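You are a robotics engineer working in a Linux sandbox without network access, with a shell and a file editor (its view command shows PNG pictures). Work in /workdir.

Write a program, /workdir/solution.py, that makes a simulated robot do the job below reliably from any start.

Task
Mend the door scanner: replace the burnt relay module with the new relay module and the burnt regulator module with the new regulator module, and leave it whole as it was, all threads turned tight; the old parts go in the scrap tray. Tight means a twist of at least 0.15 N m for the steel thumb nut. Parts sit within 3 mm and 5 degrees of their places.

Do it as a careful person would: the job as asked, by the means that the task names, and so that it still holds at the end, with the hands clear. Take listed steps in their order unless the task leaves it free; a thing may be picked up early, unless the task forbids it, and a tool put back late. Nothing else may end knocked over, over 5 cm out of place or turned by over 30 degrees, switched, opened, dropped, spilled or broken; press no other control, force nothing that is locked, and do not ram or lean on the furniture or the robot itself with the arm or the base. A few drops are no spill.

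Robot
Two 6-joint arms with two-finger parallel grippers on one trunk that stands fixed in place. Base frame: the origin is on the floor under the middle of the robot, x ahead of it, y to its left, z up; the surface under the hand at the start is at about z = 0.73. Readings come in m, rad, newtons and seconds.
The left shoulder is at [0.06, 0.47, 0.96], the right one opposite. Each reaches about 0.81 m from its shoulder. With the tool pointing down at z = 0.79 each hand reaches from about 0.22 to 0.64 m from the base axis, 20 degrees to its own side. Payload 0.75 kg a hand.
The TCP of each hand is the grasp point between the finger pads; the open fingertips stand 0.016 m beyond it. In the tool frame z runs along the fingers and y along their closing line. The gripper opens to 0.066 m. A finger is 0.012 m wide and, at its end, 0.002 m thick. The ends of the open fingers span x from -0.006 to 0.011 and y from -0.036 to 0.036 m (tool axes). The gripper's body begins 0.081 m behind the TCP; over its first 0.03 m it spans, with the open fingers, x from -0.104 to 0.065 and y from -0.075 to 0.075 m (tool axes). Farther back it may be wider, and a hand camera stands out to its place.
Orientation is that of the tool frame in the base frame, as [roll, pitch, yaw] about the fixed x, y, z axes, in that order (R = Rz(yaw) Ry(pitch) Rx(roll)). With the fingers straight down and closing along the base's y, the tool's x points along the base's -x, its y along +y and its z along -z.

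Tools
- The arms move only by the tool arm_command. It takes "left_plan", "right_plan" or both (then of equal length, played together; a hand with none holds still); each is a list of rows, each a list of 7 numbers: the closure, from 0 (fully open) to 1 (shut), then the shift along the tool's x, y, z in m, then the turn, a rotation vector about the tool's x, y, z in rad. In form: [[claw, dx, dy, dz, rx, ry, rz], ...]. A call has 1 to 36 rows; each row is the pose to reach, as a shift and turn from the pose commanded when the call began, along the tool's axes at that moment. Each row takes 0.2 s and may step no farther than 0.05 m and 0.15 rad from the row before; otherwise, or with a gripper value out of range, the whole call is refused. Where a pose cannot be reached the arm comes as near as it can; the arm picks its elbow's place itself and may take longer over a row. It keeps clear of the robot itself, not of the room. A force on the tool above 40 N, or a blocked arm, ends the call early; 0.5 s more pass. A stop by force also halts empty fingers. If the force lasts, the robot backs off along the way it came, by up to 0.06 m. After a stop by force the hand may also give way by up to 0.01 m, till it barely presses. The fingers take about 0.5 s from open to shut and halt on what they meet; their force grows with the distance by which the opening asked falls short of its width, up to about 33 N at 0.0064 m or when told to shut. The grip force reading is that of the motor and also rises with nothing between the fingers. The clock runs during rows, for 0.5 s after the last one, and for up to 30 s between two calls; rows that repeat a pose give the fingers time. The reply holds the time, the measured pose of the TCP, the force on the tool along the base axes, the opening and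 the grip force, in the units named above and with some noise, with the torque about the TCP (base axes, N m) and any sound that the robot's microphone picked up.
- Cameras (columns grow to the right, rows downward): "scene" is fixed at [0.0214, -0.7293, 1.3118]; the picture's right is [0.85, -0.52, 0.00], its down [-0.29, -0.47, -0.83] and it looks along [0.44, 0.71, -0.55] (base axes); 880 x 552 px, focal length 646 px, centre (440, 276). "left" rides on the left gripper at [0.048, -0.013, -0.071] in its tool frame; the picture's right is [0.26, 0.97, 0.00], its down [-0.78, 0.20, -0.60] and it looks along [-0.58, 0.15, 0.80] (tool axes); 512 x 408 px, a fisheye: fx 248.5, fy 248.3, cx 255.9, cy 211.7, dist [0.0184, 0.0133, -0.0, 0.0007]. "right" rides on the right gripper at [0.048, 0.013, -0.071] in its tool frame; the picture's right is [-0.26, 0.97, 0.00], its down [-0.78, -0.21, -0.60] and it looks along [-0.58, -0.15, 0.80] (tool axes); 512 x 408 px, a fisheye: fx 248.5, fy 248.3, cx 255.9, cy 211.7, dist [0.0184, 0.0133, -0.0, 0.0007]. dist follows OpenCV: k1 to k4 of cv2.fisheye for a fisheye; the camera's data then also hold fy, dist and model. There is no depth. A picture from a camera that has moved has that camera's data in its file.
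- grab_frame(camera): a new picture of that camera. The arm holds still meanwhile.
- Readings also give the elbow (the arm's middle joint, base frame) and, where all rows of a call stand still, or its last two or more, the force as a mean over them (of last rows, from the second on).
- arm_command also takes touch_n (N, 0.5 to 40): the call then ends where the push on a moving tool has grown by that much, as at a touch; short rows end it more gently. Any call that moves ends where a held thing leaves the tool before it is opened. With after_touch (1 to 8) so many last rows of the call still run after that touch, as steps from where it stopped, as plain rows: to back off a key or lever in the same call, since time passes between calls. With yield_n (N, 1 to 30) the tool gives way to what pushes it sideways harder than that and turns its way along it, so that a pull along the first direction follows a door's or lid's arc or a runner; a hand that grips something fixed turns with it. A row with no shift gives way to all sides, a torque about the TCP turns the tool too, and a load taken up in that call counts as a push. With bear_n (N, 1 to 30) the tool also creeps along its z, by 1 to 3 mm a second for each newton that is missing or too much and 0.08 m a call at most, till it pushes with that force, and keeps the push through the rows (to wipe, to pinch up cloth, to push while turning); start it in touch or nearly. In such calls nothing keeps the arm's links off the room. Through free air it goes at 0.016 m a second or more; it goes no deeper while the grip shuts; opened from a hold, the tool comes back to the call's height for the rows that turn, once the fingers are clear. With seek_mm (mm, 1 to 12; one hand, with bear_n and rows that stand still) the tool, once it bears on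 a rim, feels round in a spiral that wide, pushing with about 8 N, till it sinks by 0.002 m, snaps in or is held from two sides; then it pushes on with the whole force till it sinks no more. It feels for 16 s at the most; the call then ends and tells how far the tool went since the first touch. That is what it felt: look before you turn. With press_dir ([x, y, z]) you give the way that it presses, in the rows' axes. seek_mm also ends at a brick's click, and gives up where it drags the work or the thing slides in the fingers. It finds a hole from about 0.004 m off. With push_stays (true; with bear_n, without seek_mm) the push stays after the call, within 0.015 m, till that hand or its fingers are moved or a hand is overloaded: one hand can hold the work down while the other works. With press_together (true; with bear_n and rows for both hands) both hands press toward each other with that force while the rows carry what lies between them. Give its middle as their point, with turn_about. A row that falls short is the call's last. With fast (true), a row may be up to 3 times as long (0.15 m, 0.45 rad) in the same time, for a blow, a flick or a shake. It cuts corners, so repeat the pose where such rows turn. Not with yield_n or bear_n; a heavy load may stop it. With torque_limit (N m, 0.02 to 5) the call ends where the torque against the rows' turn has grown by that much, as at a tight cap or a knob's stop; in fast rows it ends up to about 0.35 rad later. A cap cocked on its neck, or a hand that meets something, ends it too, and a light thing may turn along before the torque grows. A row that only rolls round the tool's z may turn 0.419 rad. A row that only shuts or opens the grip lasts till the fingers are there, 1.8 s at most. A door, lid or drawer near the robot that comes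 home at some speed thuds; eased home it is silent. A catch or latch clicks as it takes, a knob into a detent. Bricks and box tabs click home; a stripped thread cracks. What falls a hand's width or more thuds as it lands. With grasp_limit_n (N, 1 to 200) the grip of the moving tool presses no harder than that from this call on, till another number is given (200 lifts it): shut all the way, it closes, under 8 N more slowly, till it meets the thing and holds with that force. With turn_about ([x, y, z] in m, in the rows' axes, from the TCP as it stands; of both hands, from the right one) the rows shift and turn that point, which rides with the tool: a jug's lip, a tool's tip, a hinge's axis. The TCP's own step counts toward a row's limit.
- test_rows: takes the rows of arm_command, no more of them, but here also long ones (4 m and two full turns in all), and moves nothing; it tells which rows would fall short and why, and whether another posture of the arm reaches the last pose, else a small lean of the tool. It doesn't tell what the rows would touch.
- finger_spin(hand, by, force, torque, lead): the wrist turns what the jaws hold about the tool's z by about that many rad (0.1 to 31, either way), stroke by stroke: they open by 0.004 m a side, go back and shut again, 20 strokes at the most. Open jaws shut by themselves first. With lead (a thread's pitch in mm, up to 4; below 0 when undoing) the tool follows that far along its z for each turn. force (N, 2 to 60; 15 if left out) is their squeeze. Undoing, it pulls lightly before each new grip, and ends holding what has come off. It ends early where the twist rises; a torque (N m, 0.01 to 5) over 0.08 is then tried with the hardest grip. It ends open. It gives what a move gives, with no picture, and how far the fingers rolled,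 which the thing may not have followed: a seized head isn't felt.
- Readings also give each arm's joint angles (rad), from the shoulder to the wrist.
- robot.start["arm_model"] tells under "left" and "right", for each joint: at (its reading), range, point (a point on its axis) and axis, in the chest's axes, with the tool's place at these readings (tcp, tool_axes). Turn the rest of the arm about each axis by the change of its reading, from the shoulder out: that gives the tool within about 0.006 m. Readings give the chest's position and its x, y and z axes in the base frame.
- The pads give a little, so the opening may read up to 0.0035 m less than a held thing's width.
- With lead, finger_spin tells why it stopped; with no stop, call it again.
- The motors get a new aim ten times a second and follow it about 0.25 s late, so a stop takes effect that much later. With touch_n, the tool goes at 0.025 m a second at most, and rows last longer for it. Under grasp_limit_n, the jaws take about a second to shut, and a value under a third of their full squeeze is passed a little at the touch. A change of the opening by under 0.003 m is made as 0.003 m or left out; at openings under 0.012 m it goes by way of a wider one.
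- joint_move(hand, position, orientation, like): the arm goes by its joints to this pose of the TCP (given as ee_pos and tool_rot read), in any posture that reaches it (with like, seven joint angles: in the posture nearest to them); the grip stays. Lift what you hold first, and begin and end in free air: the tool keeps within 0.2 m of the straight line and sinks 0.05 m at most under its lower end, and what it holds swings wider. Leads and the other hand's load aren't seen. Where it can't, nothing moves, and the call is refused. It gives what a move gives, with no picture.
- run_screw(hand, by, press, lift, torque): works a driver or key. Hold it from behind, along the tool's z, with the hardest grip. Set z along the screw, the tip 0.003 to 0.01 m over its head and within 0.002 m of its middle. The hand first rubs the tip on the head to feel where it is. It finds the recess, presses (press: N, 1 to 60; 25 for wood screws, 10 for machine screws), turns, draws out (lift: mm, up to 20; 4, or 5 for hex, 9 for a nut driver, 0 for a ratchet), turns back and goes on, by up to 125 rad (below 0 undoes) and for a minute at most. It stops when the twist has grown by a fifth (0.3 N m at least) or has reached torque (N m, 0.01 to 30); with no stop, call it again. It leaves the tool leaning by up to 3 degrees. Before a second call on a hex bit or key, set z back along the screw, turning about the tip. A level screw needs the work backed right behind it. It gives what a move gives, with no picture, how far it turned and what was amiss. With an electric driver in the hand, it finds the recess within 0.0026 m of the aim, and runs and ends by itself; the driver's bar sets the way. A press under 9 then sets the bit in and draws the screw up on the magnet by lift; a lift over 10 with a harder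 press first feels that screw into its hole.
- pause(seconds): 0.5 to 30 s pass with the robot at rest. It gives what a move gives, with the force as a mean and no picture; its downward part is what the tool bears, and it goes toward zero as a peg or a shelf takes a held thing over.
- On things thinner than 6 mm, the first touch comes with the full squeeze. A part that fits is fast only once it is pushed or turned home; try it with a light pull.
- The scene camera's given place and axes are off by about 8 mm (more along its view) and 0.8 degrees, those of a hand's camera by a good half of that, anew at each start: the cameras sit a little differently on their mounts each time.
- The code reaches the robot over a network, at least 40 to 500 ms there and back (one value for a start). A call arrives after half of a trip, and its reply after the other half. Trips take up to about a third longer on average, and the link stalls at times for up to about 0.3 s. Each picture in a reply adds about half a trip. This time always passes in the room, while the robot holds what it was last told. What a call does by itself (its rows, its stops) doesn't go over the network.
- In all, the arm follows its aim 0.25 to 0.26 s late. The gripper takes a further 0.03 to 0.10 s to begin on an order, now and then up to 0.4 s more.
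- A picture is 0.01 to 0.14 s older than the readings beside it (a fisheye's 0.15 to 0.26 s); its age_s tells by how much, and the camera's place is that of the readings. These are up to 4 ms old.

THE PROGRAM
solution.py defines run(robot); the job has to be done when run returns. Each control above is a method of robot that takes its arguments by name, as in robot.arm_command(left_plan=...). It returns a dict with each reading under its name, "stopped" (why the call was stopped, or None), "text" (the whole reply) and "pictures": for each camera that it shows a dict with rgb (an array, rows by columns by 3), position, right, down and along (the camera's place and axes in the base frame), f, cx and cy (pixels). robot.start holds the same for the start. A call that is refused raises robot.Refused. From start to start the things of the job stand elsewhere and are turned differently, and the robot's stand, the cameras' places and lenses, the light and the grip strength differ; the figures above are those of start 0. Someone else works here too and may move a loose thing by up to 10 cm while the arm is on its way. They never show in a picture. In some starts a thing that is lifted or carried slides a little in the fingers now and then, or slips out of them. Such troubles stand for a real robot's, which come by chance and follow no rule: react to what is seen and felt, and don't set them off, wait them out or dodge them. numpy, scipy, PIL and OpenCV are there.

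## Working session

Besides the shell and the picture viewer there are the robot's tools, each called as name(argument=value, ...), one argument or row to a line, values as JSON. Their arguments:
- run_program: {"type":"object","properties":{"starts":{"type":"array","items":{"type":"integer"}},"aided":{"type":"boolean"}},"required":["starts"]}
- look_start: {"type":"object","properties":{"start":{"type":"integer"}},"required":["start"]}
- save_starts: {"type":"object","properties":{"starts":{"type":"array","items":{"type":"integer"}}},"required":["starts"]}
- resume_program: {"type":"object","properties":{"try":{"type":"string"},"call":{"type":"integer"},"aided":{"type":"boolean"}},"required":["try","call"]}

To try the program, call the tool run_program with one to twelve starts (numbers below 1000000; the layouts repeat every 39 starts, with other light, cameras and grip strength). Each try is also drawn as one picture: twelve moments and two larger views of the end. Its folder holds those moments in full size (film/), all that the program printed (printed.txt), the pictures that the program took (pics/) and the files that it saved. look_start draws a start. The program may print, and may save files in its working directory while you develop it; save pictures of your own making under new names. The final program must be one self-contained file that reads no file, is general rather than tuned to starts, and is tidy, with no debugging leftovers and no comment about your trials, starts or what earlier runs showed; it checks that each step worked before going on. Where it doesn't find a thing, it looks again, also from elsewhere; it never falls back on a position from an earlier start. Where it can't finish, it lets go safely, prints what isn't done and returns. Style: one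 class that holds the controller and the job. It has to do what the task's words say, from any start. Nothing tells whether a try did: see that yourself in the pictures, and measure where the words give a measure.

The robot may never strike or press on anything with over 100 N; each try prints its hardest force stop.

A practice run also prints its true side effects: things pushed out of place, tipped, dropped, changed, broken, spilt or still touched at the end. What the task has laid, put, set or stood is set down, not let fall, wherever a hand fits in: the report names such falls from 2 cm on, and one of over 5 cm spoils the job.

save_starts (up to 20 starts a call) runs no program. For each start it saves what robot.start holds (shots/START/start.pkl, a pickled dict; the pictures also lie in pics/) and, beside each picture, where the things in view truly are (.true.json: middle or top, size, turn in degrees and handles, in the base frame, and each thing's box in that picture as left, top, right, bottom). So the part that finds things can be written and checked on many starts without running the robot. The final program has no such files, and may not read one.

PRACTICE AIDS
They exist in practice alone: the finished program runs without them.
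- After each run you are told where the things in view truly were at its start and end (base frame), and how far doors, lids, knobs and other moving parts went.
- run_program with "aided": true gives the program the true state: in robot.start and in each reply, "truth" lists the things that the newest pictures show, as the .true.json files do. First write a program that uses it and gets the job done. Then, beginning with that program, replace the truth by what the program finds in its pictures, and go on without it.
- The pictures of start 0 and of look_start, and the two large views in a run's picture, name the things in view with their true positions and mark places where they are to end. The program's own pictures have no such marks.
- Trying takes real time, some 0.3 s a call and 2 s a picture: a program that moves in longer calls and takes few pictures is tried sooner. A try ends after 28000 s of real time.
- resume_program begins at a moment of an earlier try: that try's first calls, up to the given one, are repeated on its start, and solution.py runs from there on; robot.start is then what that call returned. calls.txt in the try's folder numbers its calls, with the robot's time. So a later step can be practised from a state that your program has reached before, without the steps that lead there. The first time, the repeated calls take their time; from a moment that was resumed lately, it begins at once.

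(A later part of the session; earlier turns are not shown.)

```bash
cd /workdir && cat src/2_arm.py
```

```text
# The arms

JOINTS = [0, 1, 3, 4, 5, 6]
TIPS = frame((0.0033, 0, 0.0163))
WRIST = np.array([-0.0033, 0, -0.2163])
OPEN = 0.066
MOUNTS = {"left": frame((0.0447, -0.0128, -0.0871), turn((-0.544, -0.4188, 1.2642))),
          "right": frame((0.0447, 0.0128, -0.0871), turn((-0.4485, -0.5824, 1.7594)))}
FINGER_EDGES = MM * np.array([[(2.7, 0.1, 0.1), (-2.9, 0, -0.1)], [(-6, 0.3, -3.2), (-24.5, 5.4, -55.2)],
                              [(13.1, 18, -39.4), (5.5, 2.8, -2.6)]])
FINGER_HULLS = [MM * np.array([(5.7, 0, 0.7), (5.7, 2, 0.7), (-5.3, 0, 0.7), (-28, 6, -66), (16, 23, -51), (16, 4, -51)]),
                MM * np.array([(x, y, z) for x, z in ((15, -40), (22, -49), (21, -62), (7, -94), (-27, -94), (-27, -66))
                               for y in (3, 30)])]
# The fronts of the gripper's rail, of the box that stands out on one side and of the camera on the other
BODY_FACES = [MM * np.array(list(product(xs, (-y, y), [z])))
              for xs, y, z in (((-32, 32), 75, -95), ((-105, -32), 25, -105), ((25, 62), 35, -69))]
# An arm's errors: its stand (6), its joints' zeros (6), their sag (4) and its camera's mount (6)
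ERROR_SPREAD = np.array([0.01] * 3 + [0.004, 0.004, 0.05] + [0.02] * 3 + [0.04] * 3 + [0.02] * 4
                        + [0.004, 0.003, 0.005] + [0.005] * 3)
WOBBLE = np.array([0.0004] * 3 + [0.003] * 3)
# By joint: N m for each rad of lag, the lag that friction causes, and how much that lag varies
STIFFNESS = np.array([80, 330, 230, 50, 100, 10])
SLACK = np.array([0.002, 0.014, 0.006, 0.002, 0.004, 0.004])
JERK = np.array([0.001, 0.002, 0.004, 0.002, 0.003, 0.003])


def forward(arm, angles):
    """The hand's pose at these joint angles, and its Jacobian."""
    motion, axes, points = np.eye(4), [], []
    for axis, point, axes_turned in zip(arm.axes, arm.points, turn(arm.axes * (angles - arm.rest)[:, None])):
        axes.append(motion[:3, :3] @ axis)
        points.append(apply(motion, point))
        motion = motion @ frame(point - axes_turned @ point, axes_turned)
    pose = motion @ arm.tips
    return pose, np.c_[np.cross(axes, pose[:3, 3] - points), axes].T


def stretch(arm, pose):
    """The way from the shoulder to the wrist."""
    return apply(pose, WRIST) - arm.points[1]


def solve(arm, goal, angles):
    """Joint angles near the given ones that bring the hand nearest to a goal."""
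    way = stretch(arm, goal)
    goal = moved(goal, unit(way) * min(0, 0.597 - np.linalg.norm(way)))
    for _ in range(40):
        pose, slope = forward(arm, angles)
        step = np.linalg.solve(slope.T @ slope + 1e-5 * np.eye(6), slope.T @ difference(goal, pose))
        angles = angles + step * min(1, 0.4 / (np.abs(step).max() + 1e-12))
        angles[2] = max(angles[2], 0.22)
        if np.abs(step).max() < 1e-5:
            break
    return angles


def true_pose(arm, angles, errors):
    """Where the hand truly is at these joint readings, given the arm's errors."""
    pose, slope = forward(arm, angles)
    lever = slope[2] + np.cross(slope[3:].T, -0.116 * pose[:3, 2])[:, 2]
    sag = np.r_[0, errors[12:16] * lever[1:5], 0]
    return nudge(errors[:6], np.array([0.45, 0, 0.78])) @ forward(arm, angles + errors[6:12] + sag)[0]


def mount(hand, errors):
    return moved(MOUNTS[hand.name], errors[16:19], errors[19:22])


def camera_at(view, errors):
    return true_pose(view.hand.arm, view.angles, errors) @ mount(view.hand, errors)


def camera_pose(picture):
    axes = np.array([picture["right"], picture["down"], picture["along"]]).T
    return frame(picture["position"], Rotation.from_matrix(axes).as_matrix())


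def finger_edges(view, pose, width):
    """The fingers' outline, as a function of their motion."""
    points, tangents = [], []
    for side in (1, -1):
        for (first, last), count in zip(FINGER_EDGES * [1, side, 1] + [0, side * width / 2, 0], (5, 22, 18)):
            points.append(np.linspace(first, last, count))
            tangents.append(np.tile(side * unit(first - last), (count, 1)))
    points, tangents = np.vstack(points), np.vstack(tangents)
    along = pixels_of(view, apply(pose, points + MM * tangents)) - pixels_of(view, apply(pose, points))
    change = np.tile(tone([130, 135, 140]) - tone([45, 45, 45]), (len(points), 1))
    return lambda motion: SimpleNamespace(points=apply(motion @ pose, points), normals=unit(along[:, ::-1] * [1, -1]),
                                          change=change, weights=np.ones(len(points)))


@cache
def hand_points(*widths):
    """Points all over the hand, with its fingers at each of these widths."""
    finger = np.vstack([struts(FINGER_HULLS[0], 13), struts(FINGER_HULLS[1][::2] + [0, 0.027, 0], 3)])
    return np.vstack([(finger + [0, width / 2, 0]) * [1, side, 1] for width, side in product(widths, (1, -1))]
                     + [struts(face, 12) for face in BODY_FACES])


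def crowding(pose, widths, bodies):
    """How far a hand must back off from a pose to be clear of bodies, with its fingers at each of these widths."""
    return max(0, overlap(apply(pose, hand_points(*widths)), -pose[:3, 2], bodies, 0.0013))


def strain(arm, poses):
    """How badly these poses suit an arm: without end if they are too far or too near, or the wrist can't bend to them."""
    wrists = poses[..., :3, :3] @ WRIST + poses[..., :3, 3]
    ways = wrists - arm.points[1]
    reach, room = np.linalg.norm(ways, axis=-1), np.linalg.norm([ways[..., :2], wrists[..., :2]], axis=-1).min(0)
    forearm = np.arcsin(ways[..., 2] / reach) - np.arccos(np.minimum(reach / 0.606, 1))
    bend = ((poses[..., :3, 2] * unit(ways * [1, 1, 0])).sum(-1) + 1j * poses[..., 2, 2]) * np.exp(-1j * forearm)
    cost = 10 * np.maximum(reach - 0.565, 0) + 0.02 * (poses[..., :3, 0] * unit(ways)).sum(-1)
    return np.where((reach < 0.582) & (room > 0.22) & (bend.imag < 0.05) & (np.abs(bend.real - 0.23) < 0.73), cost, np.inf)


def grasps_of(pinches, lean):
    """Cost, width and pose of each way to put the fingers on these pinches, leaning about their line by up to so much."""
    leans = 0.08 * np.arange(-round(lean / 0.08), round(lean / 0.08) + 1)
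    return [(0.3 * (each is not pinches[0]), each.width, each.pose @ frame(axes=turn(flip * UP) @ turn((0, by, 0))) @ each.depth)
            for each, flip, by in product(pinches, (0, np.pi), leans)]


@cache
def landings(name):
    """Costs and poses in which a part can be let go, upright first: the more tilted and the taller, the worse."""
    solids = PARTS[name]["solids"]
    tilts = product(np.arange(0.08, 2.5, 0.08), np.arange(8) * np.pi / 4)
    poses = np.array([np.eye(4)] + [lying(solids, turn(yaw * UP) @ (tilt, 0, 0)) for tilt, yaw in tilts])
    heights = np.array([bounds([(solids, pose)])[1][2] for pose in poses])
    return 3 * np.arccos(poses[:, 2, 2]) + 40 * np.maximum(heights - heights[0], 0), poses


def landing(name, width, grasp):
    """Cost and pose of the best way for a part in this grasp to come down on the board before the hand does."""
    costs, poses = landings(name)
    heights = (poses @ grasp)[:, 2]
    clear = (heights[:, :3] @ hand_points(width + 0.02).T).min(1) + heights[:, 3] > -0.0005
    costs = np.where(clear & (heights[:, 2] < -np.cos(STEEPEST)), costs, np.inf)
    return costs.min(), poses[costs.argmin()]


# The parts, in mm. pinches: the pairs of faces by which the fingers can take a part, the usual one first; seat: its
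# place on the back plate; mouth: how far over its seat it first meets its studs or sockets; keyed: its ends differ.

def part(solids, pinches=(), seat=(0, 0, 0), mouth=0, weight=0, keyed=False):
    return dict(solids=np.array(solids, float), pinches=pinches, seat=frame(MM * np.array(seat)), mouth=MM * mouth,
                weight=weight, keyed=keyed)


def pinch(middle, width, twist, depth=5):
    return SimpleNamespace(pose=frame(MM * np.array(middle), turn(twist) @ DOWN), width=MM * width, depth=frame(MM * depth * UP))


ACROSS, ALONG, EDGEWAYS = (0, 0, np.pi / 2), (0, 0, 0), (np.pi / 2, 0, 0)


def module(solids, top, across, along, y):
    return part(solids, [top, pinch((0, 0, 8.8), along, ALONG), pinch((0, 0, 8.8), across, ACROSS)], (0, y, 10), 7.8, keyed=True)


def relay(board, cube, weight, *stains):
    return module([block(0, 0, 26, 48, 8, 9.6, board, weight), block(2, 0, 15.6, 20, 9.6, 23.8, cube, weight), *stains,
                   block(0, 18.5, 8.1, 5.6, 0, 8, BLACK, weight), block(0, -18.5, 13.2, 5.6, 0, 8, BLACK, weight)],
                  pinch((2, 0, 18), 15.6, ACROSS), 26, 48, 28)


def regulator(board, sink, can, weight):
    return module([block(0, 0, 24, 42, 8, 9.6, board, weight), block(2, 3, 15, 18, 9.6, 24, sink, -0.3 * weight),
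                   disc(3.1, -13, 7.5, 9.6, 20.5, can, 0.5 * weight), block(0, 15.5, 15.7, 5.6, 0, 8, BLACK, weight),
                   block(0, -15.5, 5.6, 5.6, 0, 8, BLACK, weight)], pinch((2, 3, 18), 15, ACROSS), 24, 42, -29)


def holes(top):
    return [disc(0, y, 7, top, top + 0.1, (40, 40, 40), 2) for y in (-66, 66)]


def thumb_nut(y):
    return part([disc(0, 0, 23.3, 4.3, 14, STEEL, -0.5), disc(0, 0, 12, 0, 4.3, STEEL, -0.3)]
                + [disc(0, 0, 6.45, z, z + 0.1, (60, 60, 60), 2) for z in (14, -0.1)],
                [pinch((0, 0, 9), 23.3, yaw * UP) for yaw in np.arange(4) * np.pi / 4], (0, y, 60), 11)


BLACK, CHARRED, STEEL, RED, ORANGE = (25, 25, 25), (60, 58, 58), (150, 150, 155), (190, 45, 45), (220, 110, 30)
SOCKETS = ((46.5, 12.3), (9.5, 17), (-13.5, 19.9), (-44.5, 9.5))
PARTS = {
    "scanner": part([block(0, 0, 76, 196, 0, 6, (160, 170, 190)), block(0, 0, 46, 114, 6, 9.6, (20, 100, 60))]
                    + [disc(0, y, 5.2, 6, 71, STEEL, -0.3) for y in (-66, 66)]
                    + [block(0, y, across, 9, 9.6, 17.5, (45, 45, 48)) for y, across in SOCKETS],
                    [pinch((0, 0, 43), 58, ACROSS)], weight=6.4),
    "burnt relay": relay((100, 75, 72), CHARRED, 0.3, block(1, 0, 22, 32, 9.6, 9.7, CHARRED, 0)),
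    "burnt regulator": regulator((85, 75, 55), (35, 35, 35), CHARRED, 0.3),
    "new relay": relay((170, 30, 35), (45, 75, 190), 1),
    "new regulator": regulator((200, 165, 40), STEEL, (70, 70, 130), 1),
    "clamp": part([block(0, 0, 18, 148, 29, 33, ORANGE), block(0, 0, 15, 90, 33, 39, ORANGE, 0.5)]
                  + [disc(0, y, 12, 0, 29, ORANGE, 0.5) for y in (-66, 66)] + holes(33),
                  [pinch((0, 0, 33), 18, ACROSS)] + [pinch((0, y, 9), 12, ALONG) for y in (-66, 66)], (0, 0, 6), 65),
    "coil board": part([block(0, 0, 44, 152, 7, 9, (35, 60, 160)), block(0, 0, 14, 24, 9, 14.2, (175, 175, 160))]
                       + [disc(0, y, 12, 0, 7, (190, 190, 190), 0.5) for y in (-66, 66)] + holes(9) + holes(-0.1),
                       [pinch((0, 0, 13.5), 14, ACROSS), pinch((0, 0, 13.5), 24, ALONG), pinch((0, 0, 8), 44, ACROSS)]
                       + [pinch((0, y, 2), 12, ALONG) for y in (-66, 66)], (0, 0, 39), 32),
    "cover": part([block(0, 0, 58, 170, 0, 54, (215, 215, 205)), block(0, 0, 44, 90, 54, 54.1, (35, 60, 100)),
                   block(0, 0, 46, 158, -0.1, 0, (140, 138, 125), 0)] + holes(54),
                  [pinch((0, 0, 27), 58, ACROSS, -12), pinch((0, 0, 27), 54, EDGEWAYS, -19)], (0, 0, 6), 13.7),
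    "left nut": thumb_nut(66),
    "right nut": thumb_nut(-66),
    "scrap tray": part([block(0, 0, 94, 144, 0, 4, RED, 0.3)] + [block(x, 0, 3, 150, 0, 28, RED) for x in (-48.5, 48.5)]
                       + [block(0, y, 100, 3, 0, 28, RED) for y in (-73.5, 73.5)]),
}
# The board round the scanner's place with the table under it, and the leaflet that leans behind it
SURROUNDINGS = [(np.array([block(-12, 0, 325, 800, -11, 0), block(0, 0, 2000, 2000, -200, -11)]), np.eye(4)),
                (np.array([block(0, 0, 20, 600, 0, 330)]), frame((0.165, 0, -0.011), turn((0, 0.61, 0))))]
STACK = ("cover", "coil board", "clamp")
NUT_GRASP = frame((0, 0, 4 * MM), DOWN)
PITCH = 1 * MM
THREAD = 6 * MM
TIGHT = 0.15

# The work
AREA = np.array([[0.15, -0.55], [0.66, 0.55]])
BOARD = np.array([[-0.165, -0.39], [0.135, 0.39]])
WORK_X = 0.375
FLAT = np.array([1, 1, 0, 0, 0, 12.0])
IN_HAND = np.array([0.002, 0.0004, 0.0015, 0.012, 0.04, 0.012])
ANYHOW = np.array([0.01, 0.01, 0.01, 0.15, 0.15, 0.15])
SURE = 0.35
LIKELY = 0.45
MARGIN = 0.012
ROLL = 2.8
LEAN = 0.48
STEEPEST = 1.15
EMPTY = 0.006
# How a fallen part may lie, the likeliest ways first, and how high over the board
RESTS = [(0, 0, 0), (0, 1.65, 0), (0, np.pi, 0), (0, 0.8, 0), (0, 2.4, 0), (0.5, 0, 0), (1.3, 0, 0), (2.4, 0, 0)]
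LEVELS = [0, 0.03, 0.06]
FIRM, LIGHT = 200, 14
```

```bash
cd /workdir && cat src/3_ctl.py
```

```text
class Mender:
    """The controller and the job. A step that goes wrong raises RuntimeError and is tried again with free hands."""

    def __init__(self, robot):
        self.robot = robot
        self.doubt = np.zeros((0, 0))
        self.hands = [self.new_hand(name) for name in ("left", "right")]
        self.things = {name: self.new_thing(name) for name in PARTS}
        self.scanner, self.tray = self.things["scanner"], self.things["scrap tray"]
        for thing in self.things.values():
            if thing.mouth and not thing.name.startswith("new"):
                thing.parent, thing.lost = self.scanner, False
        self.board = self.home = self.work_place = None
        self.fixtures, self.traces, self.sounds, self.setbacks = [], [], "", 0
        self.random = np.random.default_rng(0)
        self.read(robot.start)
        for hand in self.hands:
            hand.command = hand.reading
            hand.skew = camera_pose(robot.start["pictures"][hand.name])[:3, 3] - (hand.reading @ MOUNTS[hand.name])[:3, 3]

    # What is known: the errors of both arms and the pose of each thing on what carries it

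    def new_state(self, spread):
        self.doubt = block_diag(self.doubt, np.diag(spread ** 2))
        return slice(len(self.doubt) - len(spread), len(self.doubt))

    def new_hand(self, name):
        start = self.robot.start
        model, chest = start["arm_model"][name], frame(start["chest position"], np.array(start["chest axes"]).T)
        tool = frame(model["tcp"], Rotation.from_matrix(np.array(model["tool_axes"]).T).as_matrix())
        points = apply(chest, np.array(model["point"])[JOINTS])
        side = np.sign(points[0, 1])
        signs = np.array([-side, 1, 1, -side, 1, -side])
        arm = SimpleNamespace(rest=signs * np.array(model["at"])[JOINTS], points=points, signs=signs, tips=chest @ tool @ TIPS,
                              axes=signs[:, None] * unit(np.array(model["axis"])[JOINTS] @ chest[:3, :3].T))
        return SimpleNamespace(name=name, arm=arm, side=side, parent=None, opening=OPEN, resting=False, refuge=None,
                               errors=np.zeros(22), at=self.new_state(ERROR_SPREAD), lag=np.c_[np.zeros(6), SLACK],
                               lag_doubt=np.array([np.diag([1, 0.1]) * (slack + 0.003) ** 2 for slack in SLACK]))

    def new_thing(self, name):
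        return SimpleNamespace(name=name, local=PARTS[name]["seat"], parent=None, lost=True,
                               at=self.new_state(np.zeros(6)), **PARTS[name])

    def pose(self, item):
        if item is None:
            return np.eye(4)
        if hasattr(item, "arm"):
            return true_pose(item.arm, item.angles, item.errors)
        return self.pose(item.parent) @ item.local

    def rides(self, thing, carrier):
        return thing is carrier or (thing is not None and self.rides(thing.parent, carrier))

    def bodies(self, carrier, pose=None):
        """The bodies of all that rides on a carrier, where it is or if it had this pose."""
        motion = np.eye(4) if pose is None else pose @ inverse(self.pose(carrier))
        return [(each.solids, motion @ self.pose(each)) for each in self.things.values() if self.rides(each, carrier)]

    def others(self, carrier):
        return [(each.solids, self.pose(each)) for each in self.things.values()
                if not (each.lost or getattr(each.parent, "lost", False) or self.rides(each, carrier))]

    def box(self, thing):
        return bounds(self.bodies(thing))

    def held(self, hand):
        return next((thing for thing in self.things.values() if thing.parent is hand), None)

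    def load(self, hand):
        return getattr(self.held(hand), "weight", 0)

    def loose(self):
        return [thing for thing in self.things.values() if thing.mouth and thing.parent is None and not thing.lost]

    def loosen(self, thing, spread, pivot=None):
        """Allow for a thing having shifted and turned by so much along and about its carrier's axes."""
        root = np.diag(spread) if pivot is None else carried(thing.local[:3, 3] - pivot) @ np.diag(spread)
        self.doubt[thing.at, thing.at] += root @ root.T

    def attach(self, thing, parent, local, spread=np.zeros(6), pivot=None):
        thing.parent, thing.local = parent, local
        self.doubt[thing.at], self.doubt[:, thing.at] = 0, 0
        self.loosen(thing, spread, pivot)

    def lose(self, thing):
        self.attach(thing, None, self.pose(thing))
        self.traces.append(middle_of(self.bodies(thing)))
        thing.lost = True

    def beliefs(self):
        return self.doubt.copy(), [(each, vars(each).copy()) for each in [*self.hands, *self.things.values()]]

    def believe(self, doubt, items):
        self.doubt = doubt.copy()
        for each, state in items:
            vars(each).update(state)

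    def sway(self, item, pivot, pose_at=None):
        """How an item is nudged about a pivot by each of the filter's states."""
        if item is None:
            return np.zeros((6, len(self.doubt)))
        slope = self.sway(item.parent, pivot)
        if hasattr(item, "arm"):
            pose_at = pose_at or (lambda errors: true_pose(item.arm, item.angles, errors))
            pose = pose_at(item.errors)
            own = np.array([difference(pose_at(item.errors + step), pose) for step in 1e-5 * np.eye(22)]).T / 1e-5
        else:
            pose, own = self.pose(item), np.kron(np.eye(2), self.pose(item.parent)[:3, :3])
        slope[:, item.at] += carried(pivot - pose[:3, 3]) @ own
        return slope

    def read(self, reply):
        self.sounds += reply.get("heard", "")
        for hand in self.hands:
            place, angles, joints, hand.width, hand.torque = (reply[f"{hand.name}_{key}"] for key in (
                "ee_pos", "tool_rot", "joint angles", "width", "wrist_torque"))
            reading = frame(place, Rotation.from_euler("xyz", angles).as_matrix()) @ TIPS
            hand.here = dict(hand=hand.name, position=place, orientation=angles, like=joints)
            self.note(hand, reading, hand.arm.signs * np.array(joints)[JOINTS])
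        return reply

    @staticmethod
    def note(hand, reading, angles):
        """Take the joint angles that agree best with both the joints' and the tool's readings."""
        pose, slope = forward(hand.arm, angles)
        weighted = slope.T * [100, 100, 100, 2, 2, 2]
        hand.angles = angles + np.linalg.solve(weighted @ slope + 0.3 * np.eye(6), weighted @ difference(reading, pose))
        hand.reading = reading

    # Seeing

    def view_of(self, hand, picture):
        self.note(hand, moved(camera_pose(picture), -hand.skew) @ inverse(MOUNTS[hand.name]), hand.angles)
        rgb = picture["rgb"].astype(np.float32)
        clear = np.pad(np.ones((len(rgb) - 8, rgb.shape[1] - 8), np.uint8), 4)
        rows, columns = np.indices(clear.shape)
        clear[np.hypot(columns - picture["cx"], rows - picture["cy"]) > 1.09 * picture["f"]] = 0
        for side, hull in product((1, -1), FINGER_HULLS):
            corners = apply(inverse(mount(hand, hand.errors)), (hull + [0, hand.width / 2, 0]) * [1, side, 1])
            dense = np.linspace(corners[:, None], corners[None], 6).reshape(-1, 3)
            shape = cv2.convexHull(project(picture, dense).round().astype(np.int32))
            cv2.fillConvexPoly(clear, shape, 0)
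            cv2.polylines(clear, [shape], True, 0, 5)
        view = SimpleNamespace(hand=hand, angles=hand.angles, rgb=rgb, tones=tone(rgb), lens=picture, clear=clear)
        view.pose = camera_at(view, hand.errors)
        return view

    def look(self, hand):
        return self.view_of(hand, self.robot.grab_frame(camera=hand.name)["pictures"][hand.name])

    def learn(self, view, item, model, least, guess=None):
        """Fit the edges of what rides on an item to the view, correct all that this tells of and return the share found.

        If that share is too small, nothing is corrected and 0 is returned.
        """
        hand, pivot = view.hand, self.pose(item)[:3, 3]
        slope = self.sway(item, pivot) - self.sway(hand, pivot, lambda errors: camera_at(view, errors))
        wobble = carried(pivot - true_pose(hand.arm, view.angles, hand.errors)[:3, 3]) * WOBBLE * (0.2 if self.rides(item, hand) else 1)
        spread = slope @ self.doubt @ slope.T + wobble @ wobble.T
        view.pose = camera_at(view, hand.errors)
        motion, share, left = fit(view, model, pivot, np.linalg.cholesky(spread), guess)
        if (share or 0) < least:
            return 0
        gain = self.doubt @ slope.T @ np.linalg.inv(spread)
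        step = gain @ np.r_[apply(motion, pivot) - pivot, turn_of(motion)]
        self.doubt = self.doubt - gain @ (spread - left) @ gain.T
        for each in self.hands:
            each.errors = each.errors + step[each.at]
        for each in self.things.values():
            each.local = moved(each.local, *np.split(step[each.at], 2))
        view.pose = camera_at(view, hand.errors)
        return share

    def see_fingers(self, view):
        self.learn(view, view.hand, finger_edges(view, self.pose(view.hand), view.hand.width), 0.6)

    def see(self, view, thing, least=SURE, guess=None):
        """How well the view shows a thing about where it should be."""
        return self.learn(view, thing, edges_of(view, self.bodies(thing), self.others(thing)), least, guess)

    def match(self, view, thing, pose, spread):
        """How well the view shows a thing near a pose, by its edges and its colours, and the pose in which it does."""
        bodies, others = self.bodies(thing, pose), self.others(thing)
        motion, share, _ = fit(view, edges_of(view, bodies, others), middle_of(bodies), np.diag(spread))
        if share is None:
            return 0, pose
        return (share + resemblance(view, self.bodies(thing, motion @ pose), others)) / 2, motion @ pose

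    def misfit(self, thing, pose):
        """How far a part in this pose would be from resting on something: without end if it were in or under another."""
        own, others = self.bodies(thing, pose), self.others(thing)
        points = skeleton(own)
        if overlap(np.r_[points.mean(0)[:2], points[:, 2].max() - 0.003][None], UP, others) > 0:
            return np.inf
        sunk = overlap(points, UP, self.fixtures)
        return max(0, sunk, -max(sunk, overlap(points, UP, others), overlap(skeleton(others), -UP, own)))

    def guesses(self, view, thing, place, within, rests):
        """Scores and poses in which the view may show a thing within some way of a place, the best first."""
        size, last, spots = np.linalg.norm(bounds([(thing.solids, np.eye(4))])[1][:2]), self.pose(thing), []
        area = np.clip(place[:2] + np.array([[-1], [1]]) * (within + size), *AREA)
        for rest, level in product(*((rests, LEVELS) if thing.mouth else (rests[:1], LEVELS[:1]))):
            lie = lying(thing.solids, rest)
            spots += [(score, pose @ lie) for score, pose in look_alikes(view, self.bodies(thing, lie), area, level, 3)]
        poses = [pose for _, pose in sorted(spots, key=first_of, reverse=True)]
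        if thing.mouth:
            seat = self.pose(self.scanner) @ thing.seat
            poses = [*islice((pose for pose in poses if self.misfit(thing, pose) < 0.02), 8), last, seat, raised(seat, thing.mouth)]
        spread = [size / 8, size / 8, 0.008, *[0.15 if thing.mouth else 0.05] * 2, 0.12]
        found = []
        for pose in poses:
            turned = sorted([pose, pose @ frame(axes=turn(np.pi * UP))], key=lambda each: -each[:3, 1] @ last[:3, 1])
            found += [self.match(view, thing, each, spread) for each in turned[:1 + thing.keyed]]
        return sorted((each for each in found if not thing.mouth or self.misfit(thing, each[1]) < 0.02), key=first_of, reverse=True)

    # Moving

    def angles_for(self, hand, goal, angles):
        """The joint readings, near the given ones, at which the hand truly has this pose."""
        for _ in range(2):
            told = forward(hand.arm, angles)[0]
            angles = solve(hand.arm, goal @ inverse(true_pose(hand.arm, angles, hand.errors)) @ told, angles)
        return angles

    def posture(self, hand, goal):
        """The joint readings for a goal anywhere in reach, with the elbow up and the wrist's roll in its range."""
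        way = stretch(hand.arm, goal)
        angles = np.array([np.arctan2(way[1], way[0]), 0.5, 1.3, 0, 1.3, 0])
        angles[5] = yaw_of(forward(hand.arm, angles)[0][:3, :3].T @ goal[:3, :3])
        angles = self.angles_for(hand, goal, angles)
        angles[5] = (angles[5] + np.pi) % (2 * np.pi) - np.pi
        return angles

    def reaches(self, hand, pose):
        """Whether a hand gets to a pose along its fingers, with the wrist's roll well in range and clear of the robot."""
        near, there = (self.posture(hand, each) for each in (backed(pose, 0.06), backed(pose, -0.005)))
        if strain(hand.arm, pose) == np.inf or abs(there[5]) > 2.9:
            return False
        commands = [forward(hand.arm, angles)[0] for angles in [*np.linspace(hand.angles, near, 9), there]]
        return "fall short" not in self.robot.test_rows(**self.rows_for(hand, commands))["text"]

    def upright(self, hand, point, roll):
        """The pose that points straight down at a point with the wrist at this roll."""
        pose = frame(point, DOWN)
        return moved(pose, np.zeros(3), (self.posture(hand, pose)[5] - roll) * UP)

    @staticmethod
    def rows_for(hand, commands):
        """The rows for these commanded poses, with rotation vectors that don't flip over at half a turn."""
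        rows, last = [], np.zeros(3)
        for command in commands:
            step = TIPS @ inverse(hand.command) @ command @ inverse(TIPS)
            twist = turn_of(step)
            last = twist - 2 * np.pi * unit(twist) * (twist @ last < -np.pi)
            rows.append(np.r_[1 - hand.opening / OPEN, step[:3, 3], last].tolist())
        return {f"{hand.name}_plan": rows}

    def send(self, hand, commands, **options):
        """Run the hand through these commanded poses, a row each."""
        reply = self.read(self.robot.arm_command(**self.rows_for(hand, commands), **options))
        short = "out of reach" in reply["text"]
        hand.command, hand.resting = hand.reading if reply["stopped"] or short else commands[-1], False
        if self.held(hand) and hand.width < EMPTY:
            raise RuntimeError(f"the {self.held(hand).name} has slipped out of the fingers")
        if short:
            raise RuntimeError(f"the {hand.name} hand fell short")
        if reply["stopped"] and "torque_limit" not in options:
            raise RuntimeError(f"the {hand.name} hand was stopped: {reply['stopped']}")
        return reply

    def follow(self, hand, path, free=True, lift=0, **options):
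        """Lead the joints through these angles, each commanded ahead by as much as friction and a load hold it back.

        In free air, where the joints come to rest shows how much that is.
        """
        start, last, ways, commands = hand.angles, hand.angles, np.zeros(6), []
        lift += self.load(hand)
        for angles in path:
            moves = np.abs(angles - last) > 0.4 * JERK
            ways, last = np.where(moves, np.sign(angles - last), ways), np.where(moves, angles, last)
            aim = angles + hand.lag[:, 0] + hand.lag[:, 1] * ways + lift * forward(hand.arm, angles)[1][2] / STIFFNESS
            commands.append(forward(hand.arm, aim)[0])
        calls = int(max(len(path) / 36, np.abs(path[-1] - start).sum() / 2.9)) + 1
        for rows in np.array_split(np.array(commands), calls):
            reply = self.send(hand, rows, fast=True, **options)
            if reply["stopped"]:
                return reply
        for joint in np.flatnonzero(ways * (free and not lift)):
            row, doubt = np.array([1, ways[joint]]), hand.lag_doubt[joint]
            doubt += np.diag([0.1 + 4 * np.linalg.norm(last[:5] - start[:5]), 0.02]) * JERK[joint] ** 2
            gain = doubt @ row / (row @ doubt @ row + JERK[joint] ** 2)
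            surprise = np.clip(aim[joint] - hand.angles[joint] - row @ hand.lag[joint], -0.02, 0.02)
            hand.lag[joint] = np.clip(hand.lag[joint] + gain * surprise, (-0.04, 0), (0.04, 0.02))
            doubt -= np.outer(gain, row @ doubt)
        return reply

    def line(self, hand, goal, pace=0.025, sweep=0.28):
        """Joint angles along a straight line of the fingertips, the hand turning as the joints would turn it."""
        first, last, start = hand.angles, self.posture(hand, goal), self.pose(hand)[:3, 3]
        count = int(max(np.linalg.norm(goal[:3, 3] - start) / pace, np.linalg.norm(last - first) / sweep)) + 1
        path = []
        for share in np.r_[np.arange(1, count) / count, 1 - 0.3 / count, 1]:
            angles = first + share * (last - first)
            axes = true_pose(hand.arm, angles, hand.errors)[:3, :3]
            path.append(self.angles_for(hand, frame(start + share * (goal[:3, 3] - start), axes), angles))
        return path + path[-1:]

    def go(self, hand, goal, pace=0.025, sweep=0.28, **options):
        return self.follow(hand, self.line(hand, goal, pace, sweep), **options)

    def settle(self, hand, goal, near=0.0007, point=np.zeros(3)):
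        """Bring a point of the hand to where it would be at the goal, with the least motion of the joints."""
        goal, tolerance = goal @ frame(point), near * np.array([1, 1, 1.6, 20, 20, 10])
        if np.linalg.norm(difference(goal, self.pose(hand) @ frame(point)) / tolerance) > 6:
            self.go(hand, goal @ frame(-point), pace=0.015)
        for _ in range(7):
            pose = self.pose(hand)
            miss = difference(goal, pose @ frame(point)) / tolerance
            if np.linalg.norm(miss) < 1.2:
                return
            slope = carried(pose[:3, :3] @ point) @ forward(hand.arm, hand.angles)[1] / tolerance[:, None]
            step = np.linalg.solve(slope.T @ slope + np.diag(0.02 / JERK ** 2), slope.T @ miss)
            self.follow(hand, [hand.angles + step] * 2)
        if np.linalg.norm(goal[:3, 3] - apply(self.pose(hand), point)) > 0.005:
            raise RuntimeError(f"something is in the way of the {hand.name} hand")

    def sink(self, hand, depth):
        """Lower the hand by its shoulder alone, so that no other joint's lag can lead it astray."""
        step = np.eye(6)[1] * depth / -forward(hand.arm, hand.angles)[1][2, 1]
        self.follow(hand, [hand.angles + share * step for share in (0.3, 0.65, 1, 1)], free=False)

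    def grip(self, hand, opening, squeeze=FIRM):
        hand.opening = min(opening, OPEN)
        self.send(hand, [hand.command] * 2, grasp_limit_n=squeeze)

    def travel(self, hand, goal):
        """Bring the hand and its load to a goal, or as near over it as keeps them above all things on the way."""
        start = self.pose(hand)
        poses = [start] + [true_pose(hand.arm, angles, hand.errors) for angles in self.line(hand, goal)[:-1]]
        own = np.vstack([hand_points(max(hand.width, hand.opening)), skeleton(self.bodies(hand, np.eye(4)))])
        points = np.vstack([apply(raised(pose, -pose[2, 3]), own) for pose in poses])
        level = overlap(points, UP, self.others(hand) + self.fixtures, MARGIN)
        if level > start[2, 3] + 2 * MM:
            self.go(hand, raised(start, level - start[2, 3]), pace=0.01 if self.held(hand) else 0.02)
        self.go(hand, raised(goal, max(0, level - goal[2, 3])), pace=0.01 if self.load(hand) else 0.025)

    def rest(self, hand):
        if not hand.resting:
            self.travel(hand, frame((0.33, 0.3 * hand.side, BOARD_TOP + 0.17), DOWN))
            hand.resting = True

    def reset_command(self, hand):
        """Command a hand in free air to where it is: after a stop, what it was last told is known only roughly."""
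        command = hand.reading
        self.read(self.robot.joint_move(**hand.here))
        hand.command = command

    def other_hand(self, hand):
        return self.hands[hand is self.hands[0]]

    def make_way_for(self, hand):
        self.rest(self.other_hand(hand))
```

```bash
cd /workdir && sed -n 1,320p src/4_job.py
```

```text
    # Finding things

    def hand_near(self, place):
        return min(self.hands, key=lambda hand: np.linalg.norm(place[:2] - hand.arm.points[1, :2]))

    def look_over(self, hand, place, height, roll):
        """Look from this height over a place on the board, or from as near to it as the hand gets."""
        shoulder = hand.arm.points[1]
        way = np.r_[max(place[0], 0.27), place[1], shoulder[2]] - shoulder
        reach = np.sqrt(0.575 ** 2 - (BOARD_TOP + height - WRIST[2] - shoulder[2]) ** 2)
        point = standing(shoulder + unit(way) * np.clip(np.linalg.norm(way), 0.25, reach), 0, BOARD_TOP + height)[:3, 3]
        self.make_way_for(hand)
        hand.opening = OPEN
        self.travel(hand, self.upright(hand, point, roll))
        view = self.look(hand)
        self.see_fingers(view)
        return view

    def find(self, view, thing):
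        """Look for a thing round about under a view."""
        score, pose = (self.guesses(view, thing, view.pose[:3, 3], 0.2, RESTS[:3]) or [(0, None)])[0]
        if score < LIKELY:
            return False
        if thing.mouth:
            return self.inspect(thing, pose)
        if thing.lost:
            ray = pose[:3, 3] - view.pose[:3, 3]
            self.attach(thing, None, standing(pose[:3, 3] + ray * (BOARD_TOP - pose[2, 3]) / ray[2], yaw_of(pose)), 0.015 * FLAT)
        seen = self.see(view, thing, guess=pose @ inverse(self.pose(thing))) > 0
        thing.lost &= not seen
        return seen

    def inspect(self, thing, pose):
        """Look closely from two sides at where a part seems to lie, and settle whether and how it does."""
        low, high = bounds(self.bodies(thing, pose))
        place, height = (low + high) / 2, high[2] - BOARD_TOP + 0.03 + 0.25 * np.linalg.norm(high - low)
        rolls = self.random.uniform(-1, 1) + np.array([-1.2, 1.2])
        views = [self.look_over(self.hand_near(place), place, height, roll) for roll in rolls]
        before, trials = self.beliefs(), []
        for view, other in (views, views[::-1]):
            for _, guess in self.guesses(view, thing, place, 0.015, RESTS)[:4]:
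                self.attach(thing, None, guess, ANYHOW)
                scores = [self.see(view, thing, 0.2, np.eye(4)), self.see(other, thing, 0.2)]
                scores += [resemblance(each, self.bodies(thing), self.others(thing)) for each in views]
                trials.append((np.average(scores, weights=(2, 2, 1, 1)) - 10 * self.misfit(thing, self.pose(thing)), self.beliefs()))
                self.believe(*before)
        score, beliefs = max(trials, key=first_of, default=(0, None))
        if score < LIKELY:
            return False
        self.believe(*beliefs)
        thing.lost = False
        self.see_home(thing)
        return True

    def see_home(self, thing):
        """Note if a part has come to lie where it belongs: a burnt module in the tray, a nut on its own stud."""
        on_scanner = inverse(self.pose(self.scanner) @ thing.seat) @ self.pose(thing)
        in_tray = inverse(self.pose(self.tray)) @ self.pose(thing)
        if thing.name.startswith("burnt") and np.all(np.abs(bounds([(thing.solids, in_tray)])) < (0.053, 0.078, 0.045)):
            self.attach(thing, self.tray, in_tray)
        elif thing.name.endswith("nut") and tilt_of(on_scanner) < 0.2 and np.all(np.abs(on_scanner[:3, 3]) < (0.003, 0.003, 0.009)):
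            self.attach(thing, self.scanner, raised(thing.seat, THREAD))

    def seek(self, things):
        """Look for those of these things that are lost, first where they last were and then all over the board."""
        sweep = [(x, side * y) for x, y in ((0.38, 0.16), (0.36, 0.34), (0.5, 0.2), (0.28, 0.1)) for side in (1, -1)]
        looks = [*product(self.traces, (0, 2, -2)), *((np.array(place), roll) for roll in (0, 2) for place in sweep)]
        if self.setbacks > 2:
            self.random.shuffle(looks)
        while lost := [thing for thing in things if thing.lost]:
            if not looks:
                raise RuntimeError(f"can't find the {' or the '.join(thing.name for thing in lost)}")
            place, roll = looks.pop(0)
            view = self.look_over(self.hand_near(place), place, 0.17, roll)
            for thing in lost:
                self.find(view, thing)
        self.traces = []

    def survey(self):
        """Find the scanner and the tray, and choose a work place that both arms reach."""
        for hand in self.hands:
            self.see_fingers(self.look(hand))
            self.rest(hand)
        self.seek([self.scanner, self.tray])
        near = self.hand_near(self.pose(self.scanner)[:3, 3])
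        for hand in (near, self.other_hand(near)):
            self.calibrate(hand)
        self.board = self.pose(self.scanner)
        self.fixtures = [(solids, self.board @ pose) for solids, pose in SURROUNDINGS]
        self.work_place = standing((max(WORK_X, self.board[0, 3] + BOARD[0, 0] + 0.03), 0))

    def calibrate(self, hand):
        """Learn an arm's errors by looking at the scanner from three sides."""
        seen = 0
        for height, roll in ((0.15, 0), (0.13, 1.5), (0.13, -1.5), (0.17, 0.7), (0.17, -0.7)):
            view = self.look_over(hand, self.pose(self.scanner)[:3, 3], height, roll)
            seen += (seen and self.see(view, self.scanner) > 0) or self.find(view, self.scanner)
            if seen == 3:
                return
        if not seen:
            raise RuntimeError(f"the {hand.name} camera doesn't make out the scanner")

    def confirm(self, view, thing):
        """Make sure that a thing is where it should be, allowing for a small shift."""
        carrier = thing.parent or thing
        for shift, least in ((0.001, SURE), (0.006, 0.5)):
            self.loosen(carrier, shift * FLAT)
            if self.see(view, carrier, least):
                return
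        self.lose(carrier)
        raise RuntimeError(f"the {carrier.name} isn't where it was")

    def check_on(self, hand, thing):
        self.confirm(self.look_over(hand, self.pose(thing)[:3, 3], 0.13, 0), thing)

    def patrol(self):
        """Look whether the loose parts still lie where they did."""
        for hand in self.hands:
            things = [thing for thing in self.loose() if self.hand_near(self.pose(thing)[:3, 3]) is hand]
            if things:
                self.rest(hand)
                view = self.look(hand)
            for thing in things:
                model = edges_of(view, self.bodies(thing), self.others(thing))
                share = fit(view, model, self.pose(thing)[:3, 3], np.diag(0.002 * FLAT + 0.002))[1]
                if share is not None and share < 0.25:
                    self.lose(thing)

    def scanner_is_down(self, hand):
        score, pose = self.match(self.look(hand), self.scanner, self.pose(self.scanner), [0.003, 0.003, 0.003, 0.05, 0.05, 0.04])
        return score > SURE and apply(pose, [(0, -0.066, 0), (0, 0.066, 0)])[:, 2].max() < BOARD_TOP + 0.005

    # Planning

    def way_of_scanner(self):
        """Boxes round the scanner on its way from where it is to the work place."""
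        way = difference(self.work_place, self.pose(self.scanner))
        return [bounds(self.bodies(self.scanner, moved(self.pose(self.scanner), share * way[:3], share * way[3:])))
                for share in np.linspace(0, 1, 6)]

    def hand_for(self, nut):
        return self.hand_near(apply(self.work_place, nut.seat[:3, 3]))

    def spaces(self, solids, yaw, hands, taken):
        """Poses all over the board for solids, the cheapest first, with their cost, which grows as room gets short."""
        grid = np.array(list(product(*(np.arange(first, last, 0.005) for first, last in BOARD.T), [0])))
        places = apply(self.board, grid)
        low, high = bounds([(solids, standing((0, 0), yaw, 0))])
        box = places + low, places + high
        room = [gap_between(box, other) - 0.025 - 0.35 * max(high[2], other[1][2] - BOARD_TOP) for other in taken]
        reach = np.min([np.linalg.norm((places - hand.arm.points[1])[:, :2], axis=1) for hand in hands], 0)
        room += [0.565 - reach, reach - 0.26, *((grid + low)[:, :2] - BOARD[0]).T, *(BOARD[1] - (grid + high)[:, :2]).T]
        if high[2] > 0.045:
            room.append(gap_between(box, apply(self.work_place, [(-0.04, -0.27, 0), (0.04, 0.27, 0)])))
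        room = np.min(room, 0)
        costs = np.linalg.norm(places - self.work_place[:3, 3], axis=1) - 2 * np.minimum(room, 0.01) - 50 * np.minimum(room, 0)
        costs[room < -0.02] = np.inf
        while costs.min() < np.inf:
            best = costs.argmin()
            yield costs[best], standing(places[best], yaw)
            costs[np.linalg.norm(places - places[best], axis=1) < 0.05] = np.inf

    def free_places(self, thing):
        """Costs and poses of other places on the board for a part; a nut leaves the best ones to the larger parts."""
        taken = [self.box(each) for each in [*self.loose(), self.tray] if each is not thing] + self.way_of_scanner()
        hands, askew = self.hands, 0.5 * (thing.solids[0, 5] > 0.04)
        if thing.name.endswith("nut"):
            for each in (self.things[name] for name in STACK if self.things[name].parent is self.scanner):
                taken += [bounds([(each.solids, pose)]) for _, pose in islice(self.spaces(each.solids, 0, hands, taken), 1)]
            hands = [self.hand_for(thing)]
        return [(cost + 0.05 * abs(yaw) + askew * abs(np.sin(yaw)) + 0.5 * (np.linalg.norm((pose - self.pose(thing))[:3, 3]) < 0.03), pose)
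                for yaw in np.arange(-3, 5) * np.pi / 4 for cost, pose in self.spaces(thing.solids, yaw, hands, taken)]

    def plan(self, thing, goals, hands, grasps):
        """The best way to take a thing for one of these goals, each with its cost, or None if there is none.

        Where the hand would come down before the thing does, the goal is tipped: the thing is righted as far as may be.
        After setbacks the costs are shuffled a little, so that the same way isn't tried again and again.
        """
        for hand in self.hands:
            self.rest(hand)
        here, others, options = self.pose(thing), self.others(thing) + self.fixtures, []
        for number, (cost, width, grasp) in enumerate(grasps):
            lean = np.pi - tilt_of(here @ grasp)
            if lean < 1 and goals:
                drawback, lie = landing(thing.name, width, grasp)
                ends = np.array([goal for _, goal in goals]) @ lie
                cost += lean + drawback + 0.2 * max(self.setbacks - 1, 0) * self.random.random()
                for hand in hands:
                    costs = cost + strain(hand.arm, here @ grasp) + strain(hand.arm, ends @ grasp)
                    options += [(each + price, number, hand, end) for each, (price, _), end in zip(costs, goals, ends) if each < np.inf]

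        @cache
        def fitted(number):
            _, width, grasp = grasps[number]
            for opening in np.minimum(width + np.array([0.02, 0.01]), OPEN):
                back = crowding(here @ grasp, (opening + 0.005, width + 0.004), others + self.bodies(thing))
                if back < 0.006:
                    return SimpleNamespace(grasp=backed(grasp, back), width=width, opening=opening)

        @cache
        def at_hand(number, side):
            return fitted(number) and self.reaches(self.hands[side], here @ fitted(number).grasp)

        fit_options = (each for each in sorted(options, key=first_of) if at_hand(each[1], each[2] is self.hands[1]))
        for _, number, hand, goal in islice(fit_options, 600):
            poses = [goal @ fitted(number).grasp]
            if tilt_of(goal) > 0.6 and abs(poses[0][2, 1]) < 0.5:
                poses.append(moved(poses[0], 0.01 * UP, np.pi * UP))
            if all(crowding(pose, [fitted(number).width + 0.02], others) < 0.002 and self.reaches(hand, pose) for pose in poses):
                return SimpleNamespace(hand=hand, goal=goal, **vars(fitted(number)))
        return None

    # Handling

    def pick(self, thing, plan):
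        hand = plan.hand
        hand.opening = plan.opening
        self.travel(hand, backed(self.pose(thing) @ plan.grasp, 0.05))
        self.confirm(self.look(hand), thing)
        self.go(hand, backed(self.pose(thing) @ plan.grasp, 0.025))
        self.confirm(self.look(hand), thing)
        self.settle(hand, backed(self.pose(thing) @ plan.grasp, 0.003), near=0.001)
        self.settle(hand, self.pose(thing) @ plan.grasp)
        self.grip(hand, 0)
        if not -0.005 < hand.width - plan.width < 0.003:
            self.lose(thing.parent or thing)
            raise RuntimeError(f"the fingers missed the {thing.name}")

    def take(self, hand, thing, grasp, goal):
        """Note that a hand holds a thing, and where it can set it down if anything goes wrong."""
        hand.refuge = goal if thing.parent else self.pose(thing)
        self.attach(thing, hand, inverse(grasp), IN_HAND, np.zeros(3))

    def fetch(self, thing, plan):
        self.make_way_for(plan.hand)
        self.pick(thing, plan)
        self.take(plan.hand, thing, plan.grasp, plan.goal)

    def see_held(self, view, thing):
        """Measure how a thing sits in the fingers, allowing for it having slid."""
        for slide in (0.3, 4):
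            self.loosen(thing, slide * IN_HAND * [1, 0.2, 1, 0.2, 1, 0.2], np.zeros(3))
            if self.see(view, thing):
                return

    def release(self, hand, thing, parent, local):
        self.attach(thing, parent, local, (0.002 if parent is None else 0.0004) * FLAT)
        self.follow(hand, [hand.angles] * 2, free=False)
        self.grip(hand, hand.width + 0.018)
        self.go(hand, backed(self.pose(hand), 0.035), pace=0.01)

    def set_down(self, hand, thing, place):
        """Carry a held thing to a place, lower it till it stands and let go; if it is tilted, look how it comes to lie."""
        self.travel(hand, place @ inverse(thing.local))
        self.see_held(self.look(hand), thing)
        self.settle(hand, raised(place, 0.002) @ inverse(thing.local), near=0.0035 if thing.weight else 0.0015)
        self.sink(hand, self.pose(thing)[2, 3] - place[2, 3] + 0.0005)
        pose = self.pose(thing)
        if tilt_of(place) < 0.05:
            self.release(hand, thing, None, standing(pose[:3, 3], yaw_of(pose), place[2, 3]))
            self.see_home(thing)
            if thing.parent is None:
                self.confirm(self.look(hand), thing)
        else:
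            self.release(hand, thing, None, pose)
            self.rest(hand)
            self.lose(thing)
            self.seek([thing])

    def move(self, thing, plan):
        self.fetch(thing, plan)
        self.set_down(plan.hand, thing, plan.goal)

    def put_aside(self, thing):
        """Move a part to a free place or, if no hand gets at it, move what lies next to it."""
        gaps = [(gap_between(self.box(thing), self.box(each)), each) for each in self.loose() if each is not thing]
        for each in [thing] + [each for gap, each in sorted(gaps, key=first_of) if gap < 0.06]:
            plan = self.plan(each, self.free_places(each), self.hands, grasps_of(each.pinches, np.pi))
            if plan:
                return self.move(each, plan)
        if thing.parent is None:
            self.lose(thing)
        raise RuntimeError(f"no hand gets at the {thing.name}")

    def plan_or_shift(self, thing, goals, hands, grasps):
        """Plan how to take a loose part for one of these poses, first moving it or its neighbours if that is needed."""
        for _ in range(3):
            plan = self.plan(thing, [(0, goal) for goal in goals], hands, grasps)
            if plan:
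                return plan
            self.put_aside(thing)
            self.tidy()
        raise RuntimeError(f"no hand can bring the {thing.name} to its place")

    def untidy(self, thing):
        """Whether a part that is still needed lies askew, against another or in the scanner's way."""
        gaps = [gap_between(self.box(thing), self.box(each)) for each in [*self.loose(), self.tray] if each is not thing]
        gaps += [gap_between(self.box(thing), box) - 0.018 for box in self.way_of_scanner()[1:]]
        return not thing.name.startswith("burnt") and (tilt_of(self.pose(thing)) > 0.17 or min(gaps) < 0)

    def tidy(self):
        """Find all lost things, and put the untidy ones aside from the top down."""
        for _ in range(6):
            self.seek(self.things.values())
            things = [thing for thing in self.loose() if self.untidy(thing)]
            if not things:
                return
            self.put_aside(max(things, key=lambda thing: self.box(thing)[1][2]))

    def review(self, hand, thing, shift=0.0005):
        """Measure where a held thing and the scanner are now, and return the thing's pose on the scanner."""
        view = self.look(hand)
        self.see_held(view, thing)
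        self.loosen(self.scanner, shift * FLAT)
        self.see(view, self.scanner)
        return inverse(self.pose(self.scanner)) @ self.pose(thing)

    def line_up(self, hand, thing, mouth):
        """Bring a held thing just over a pose on the scanner."""
```

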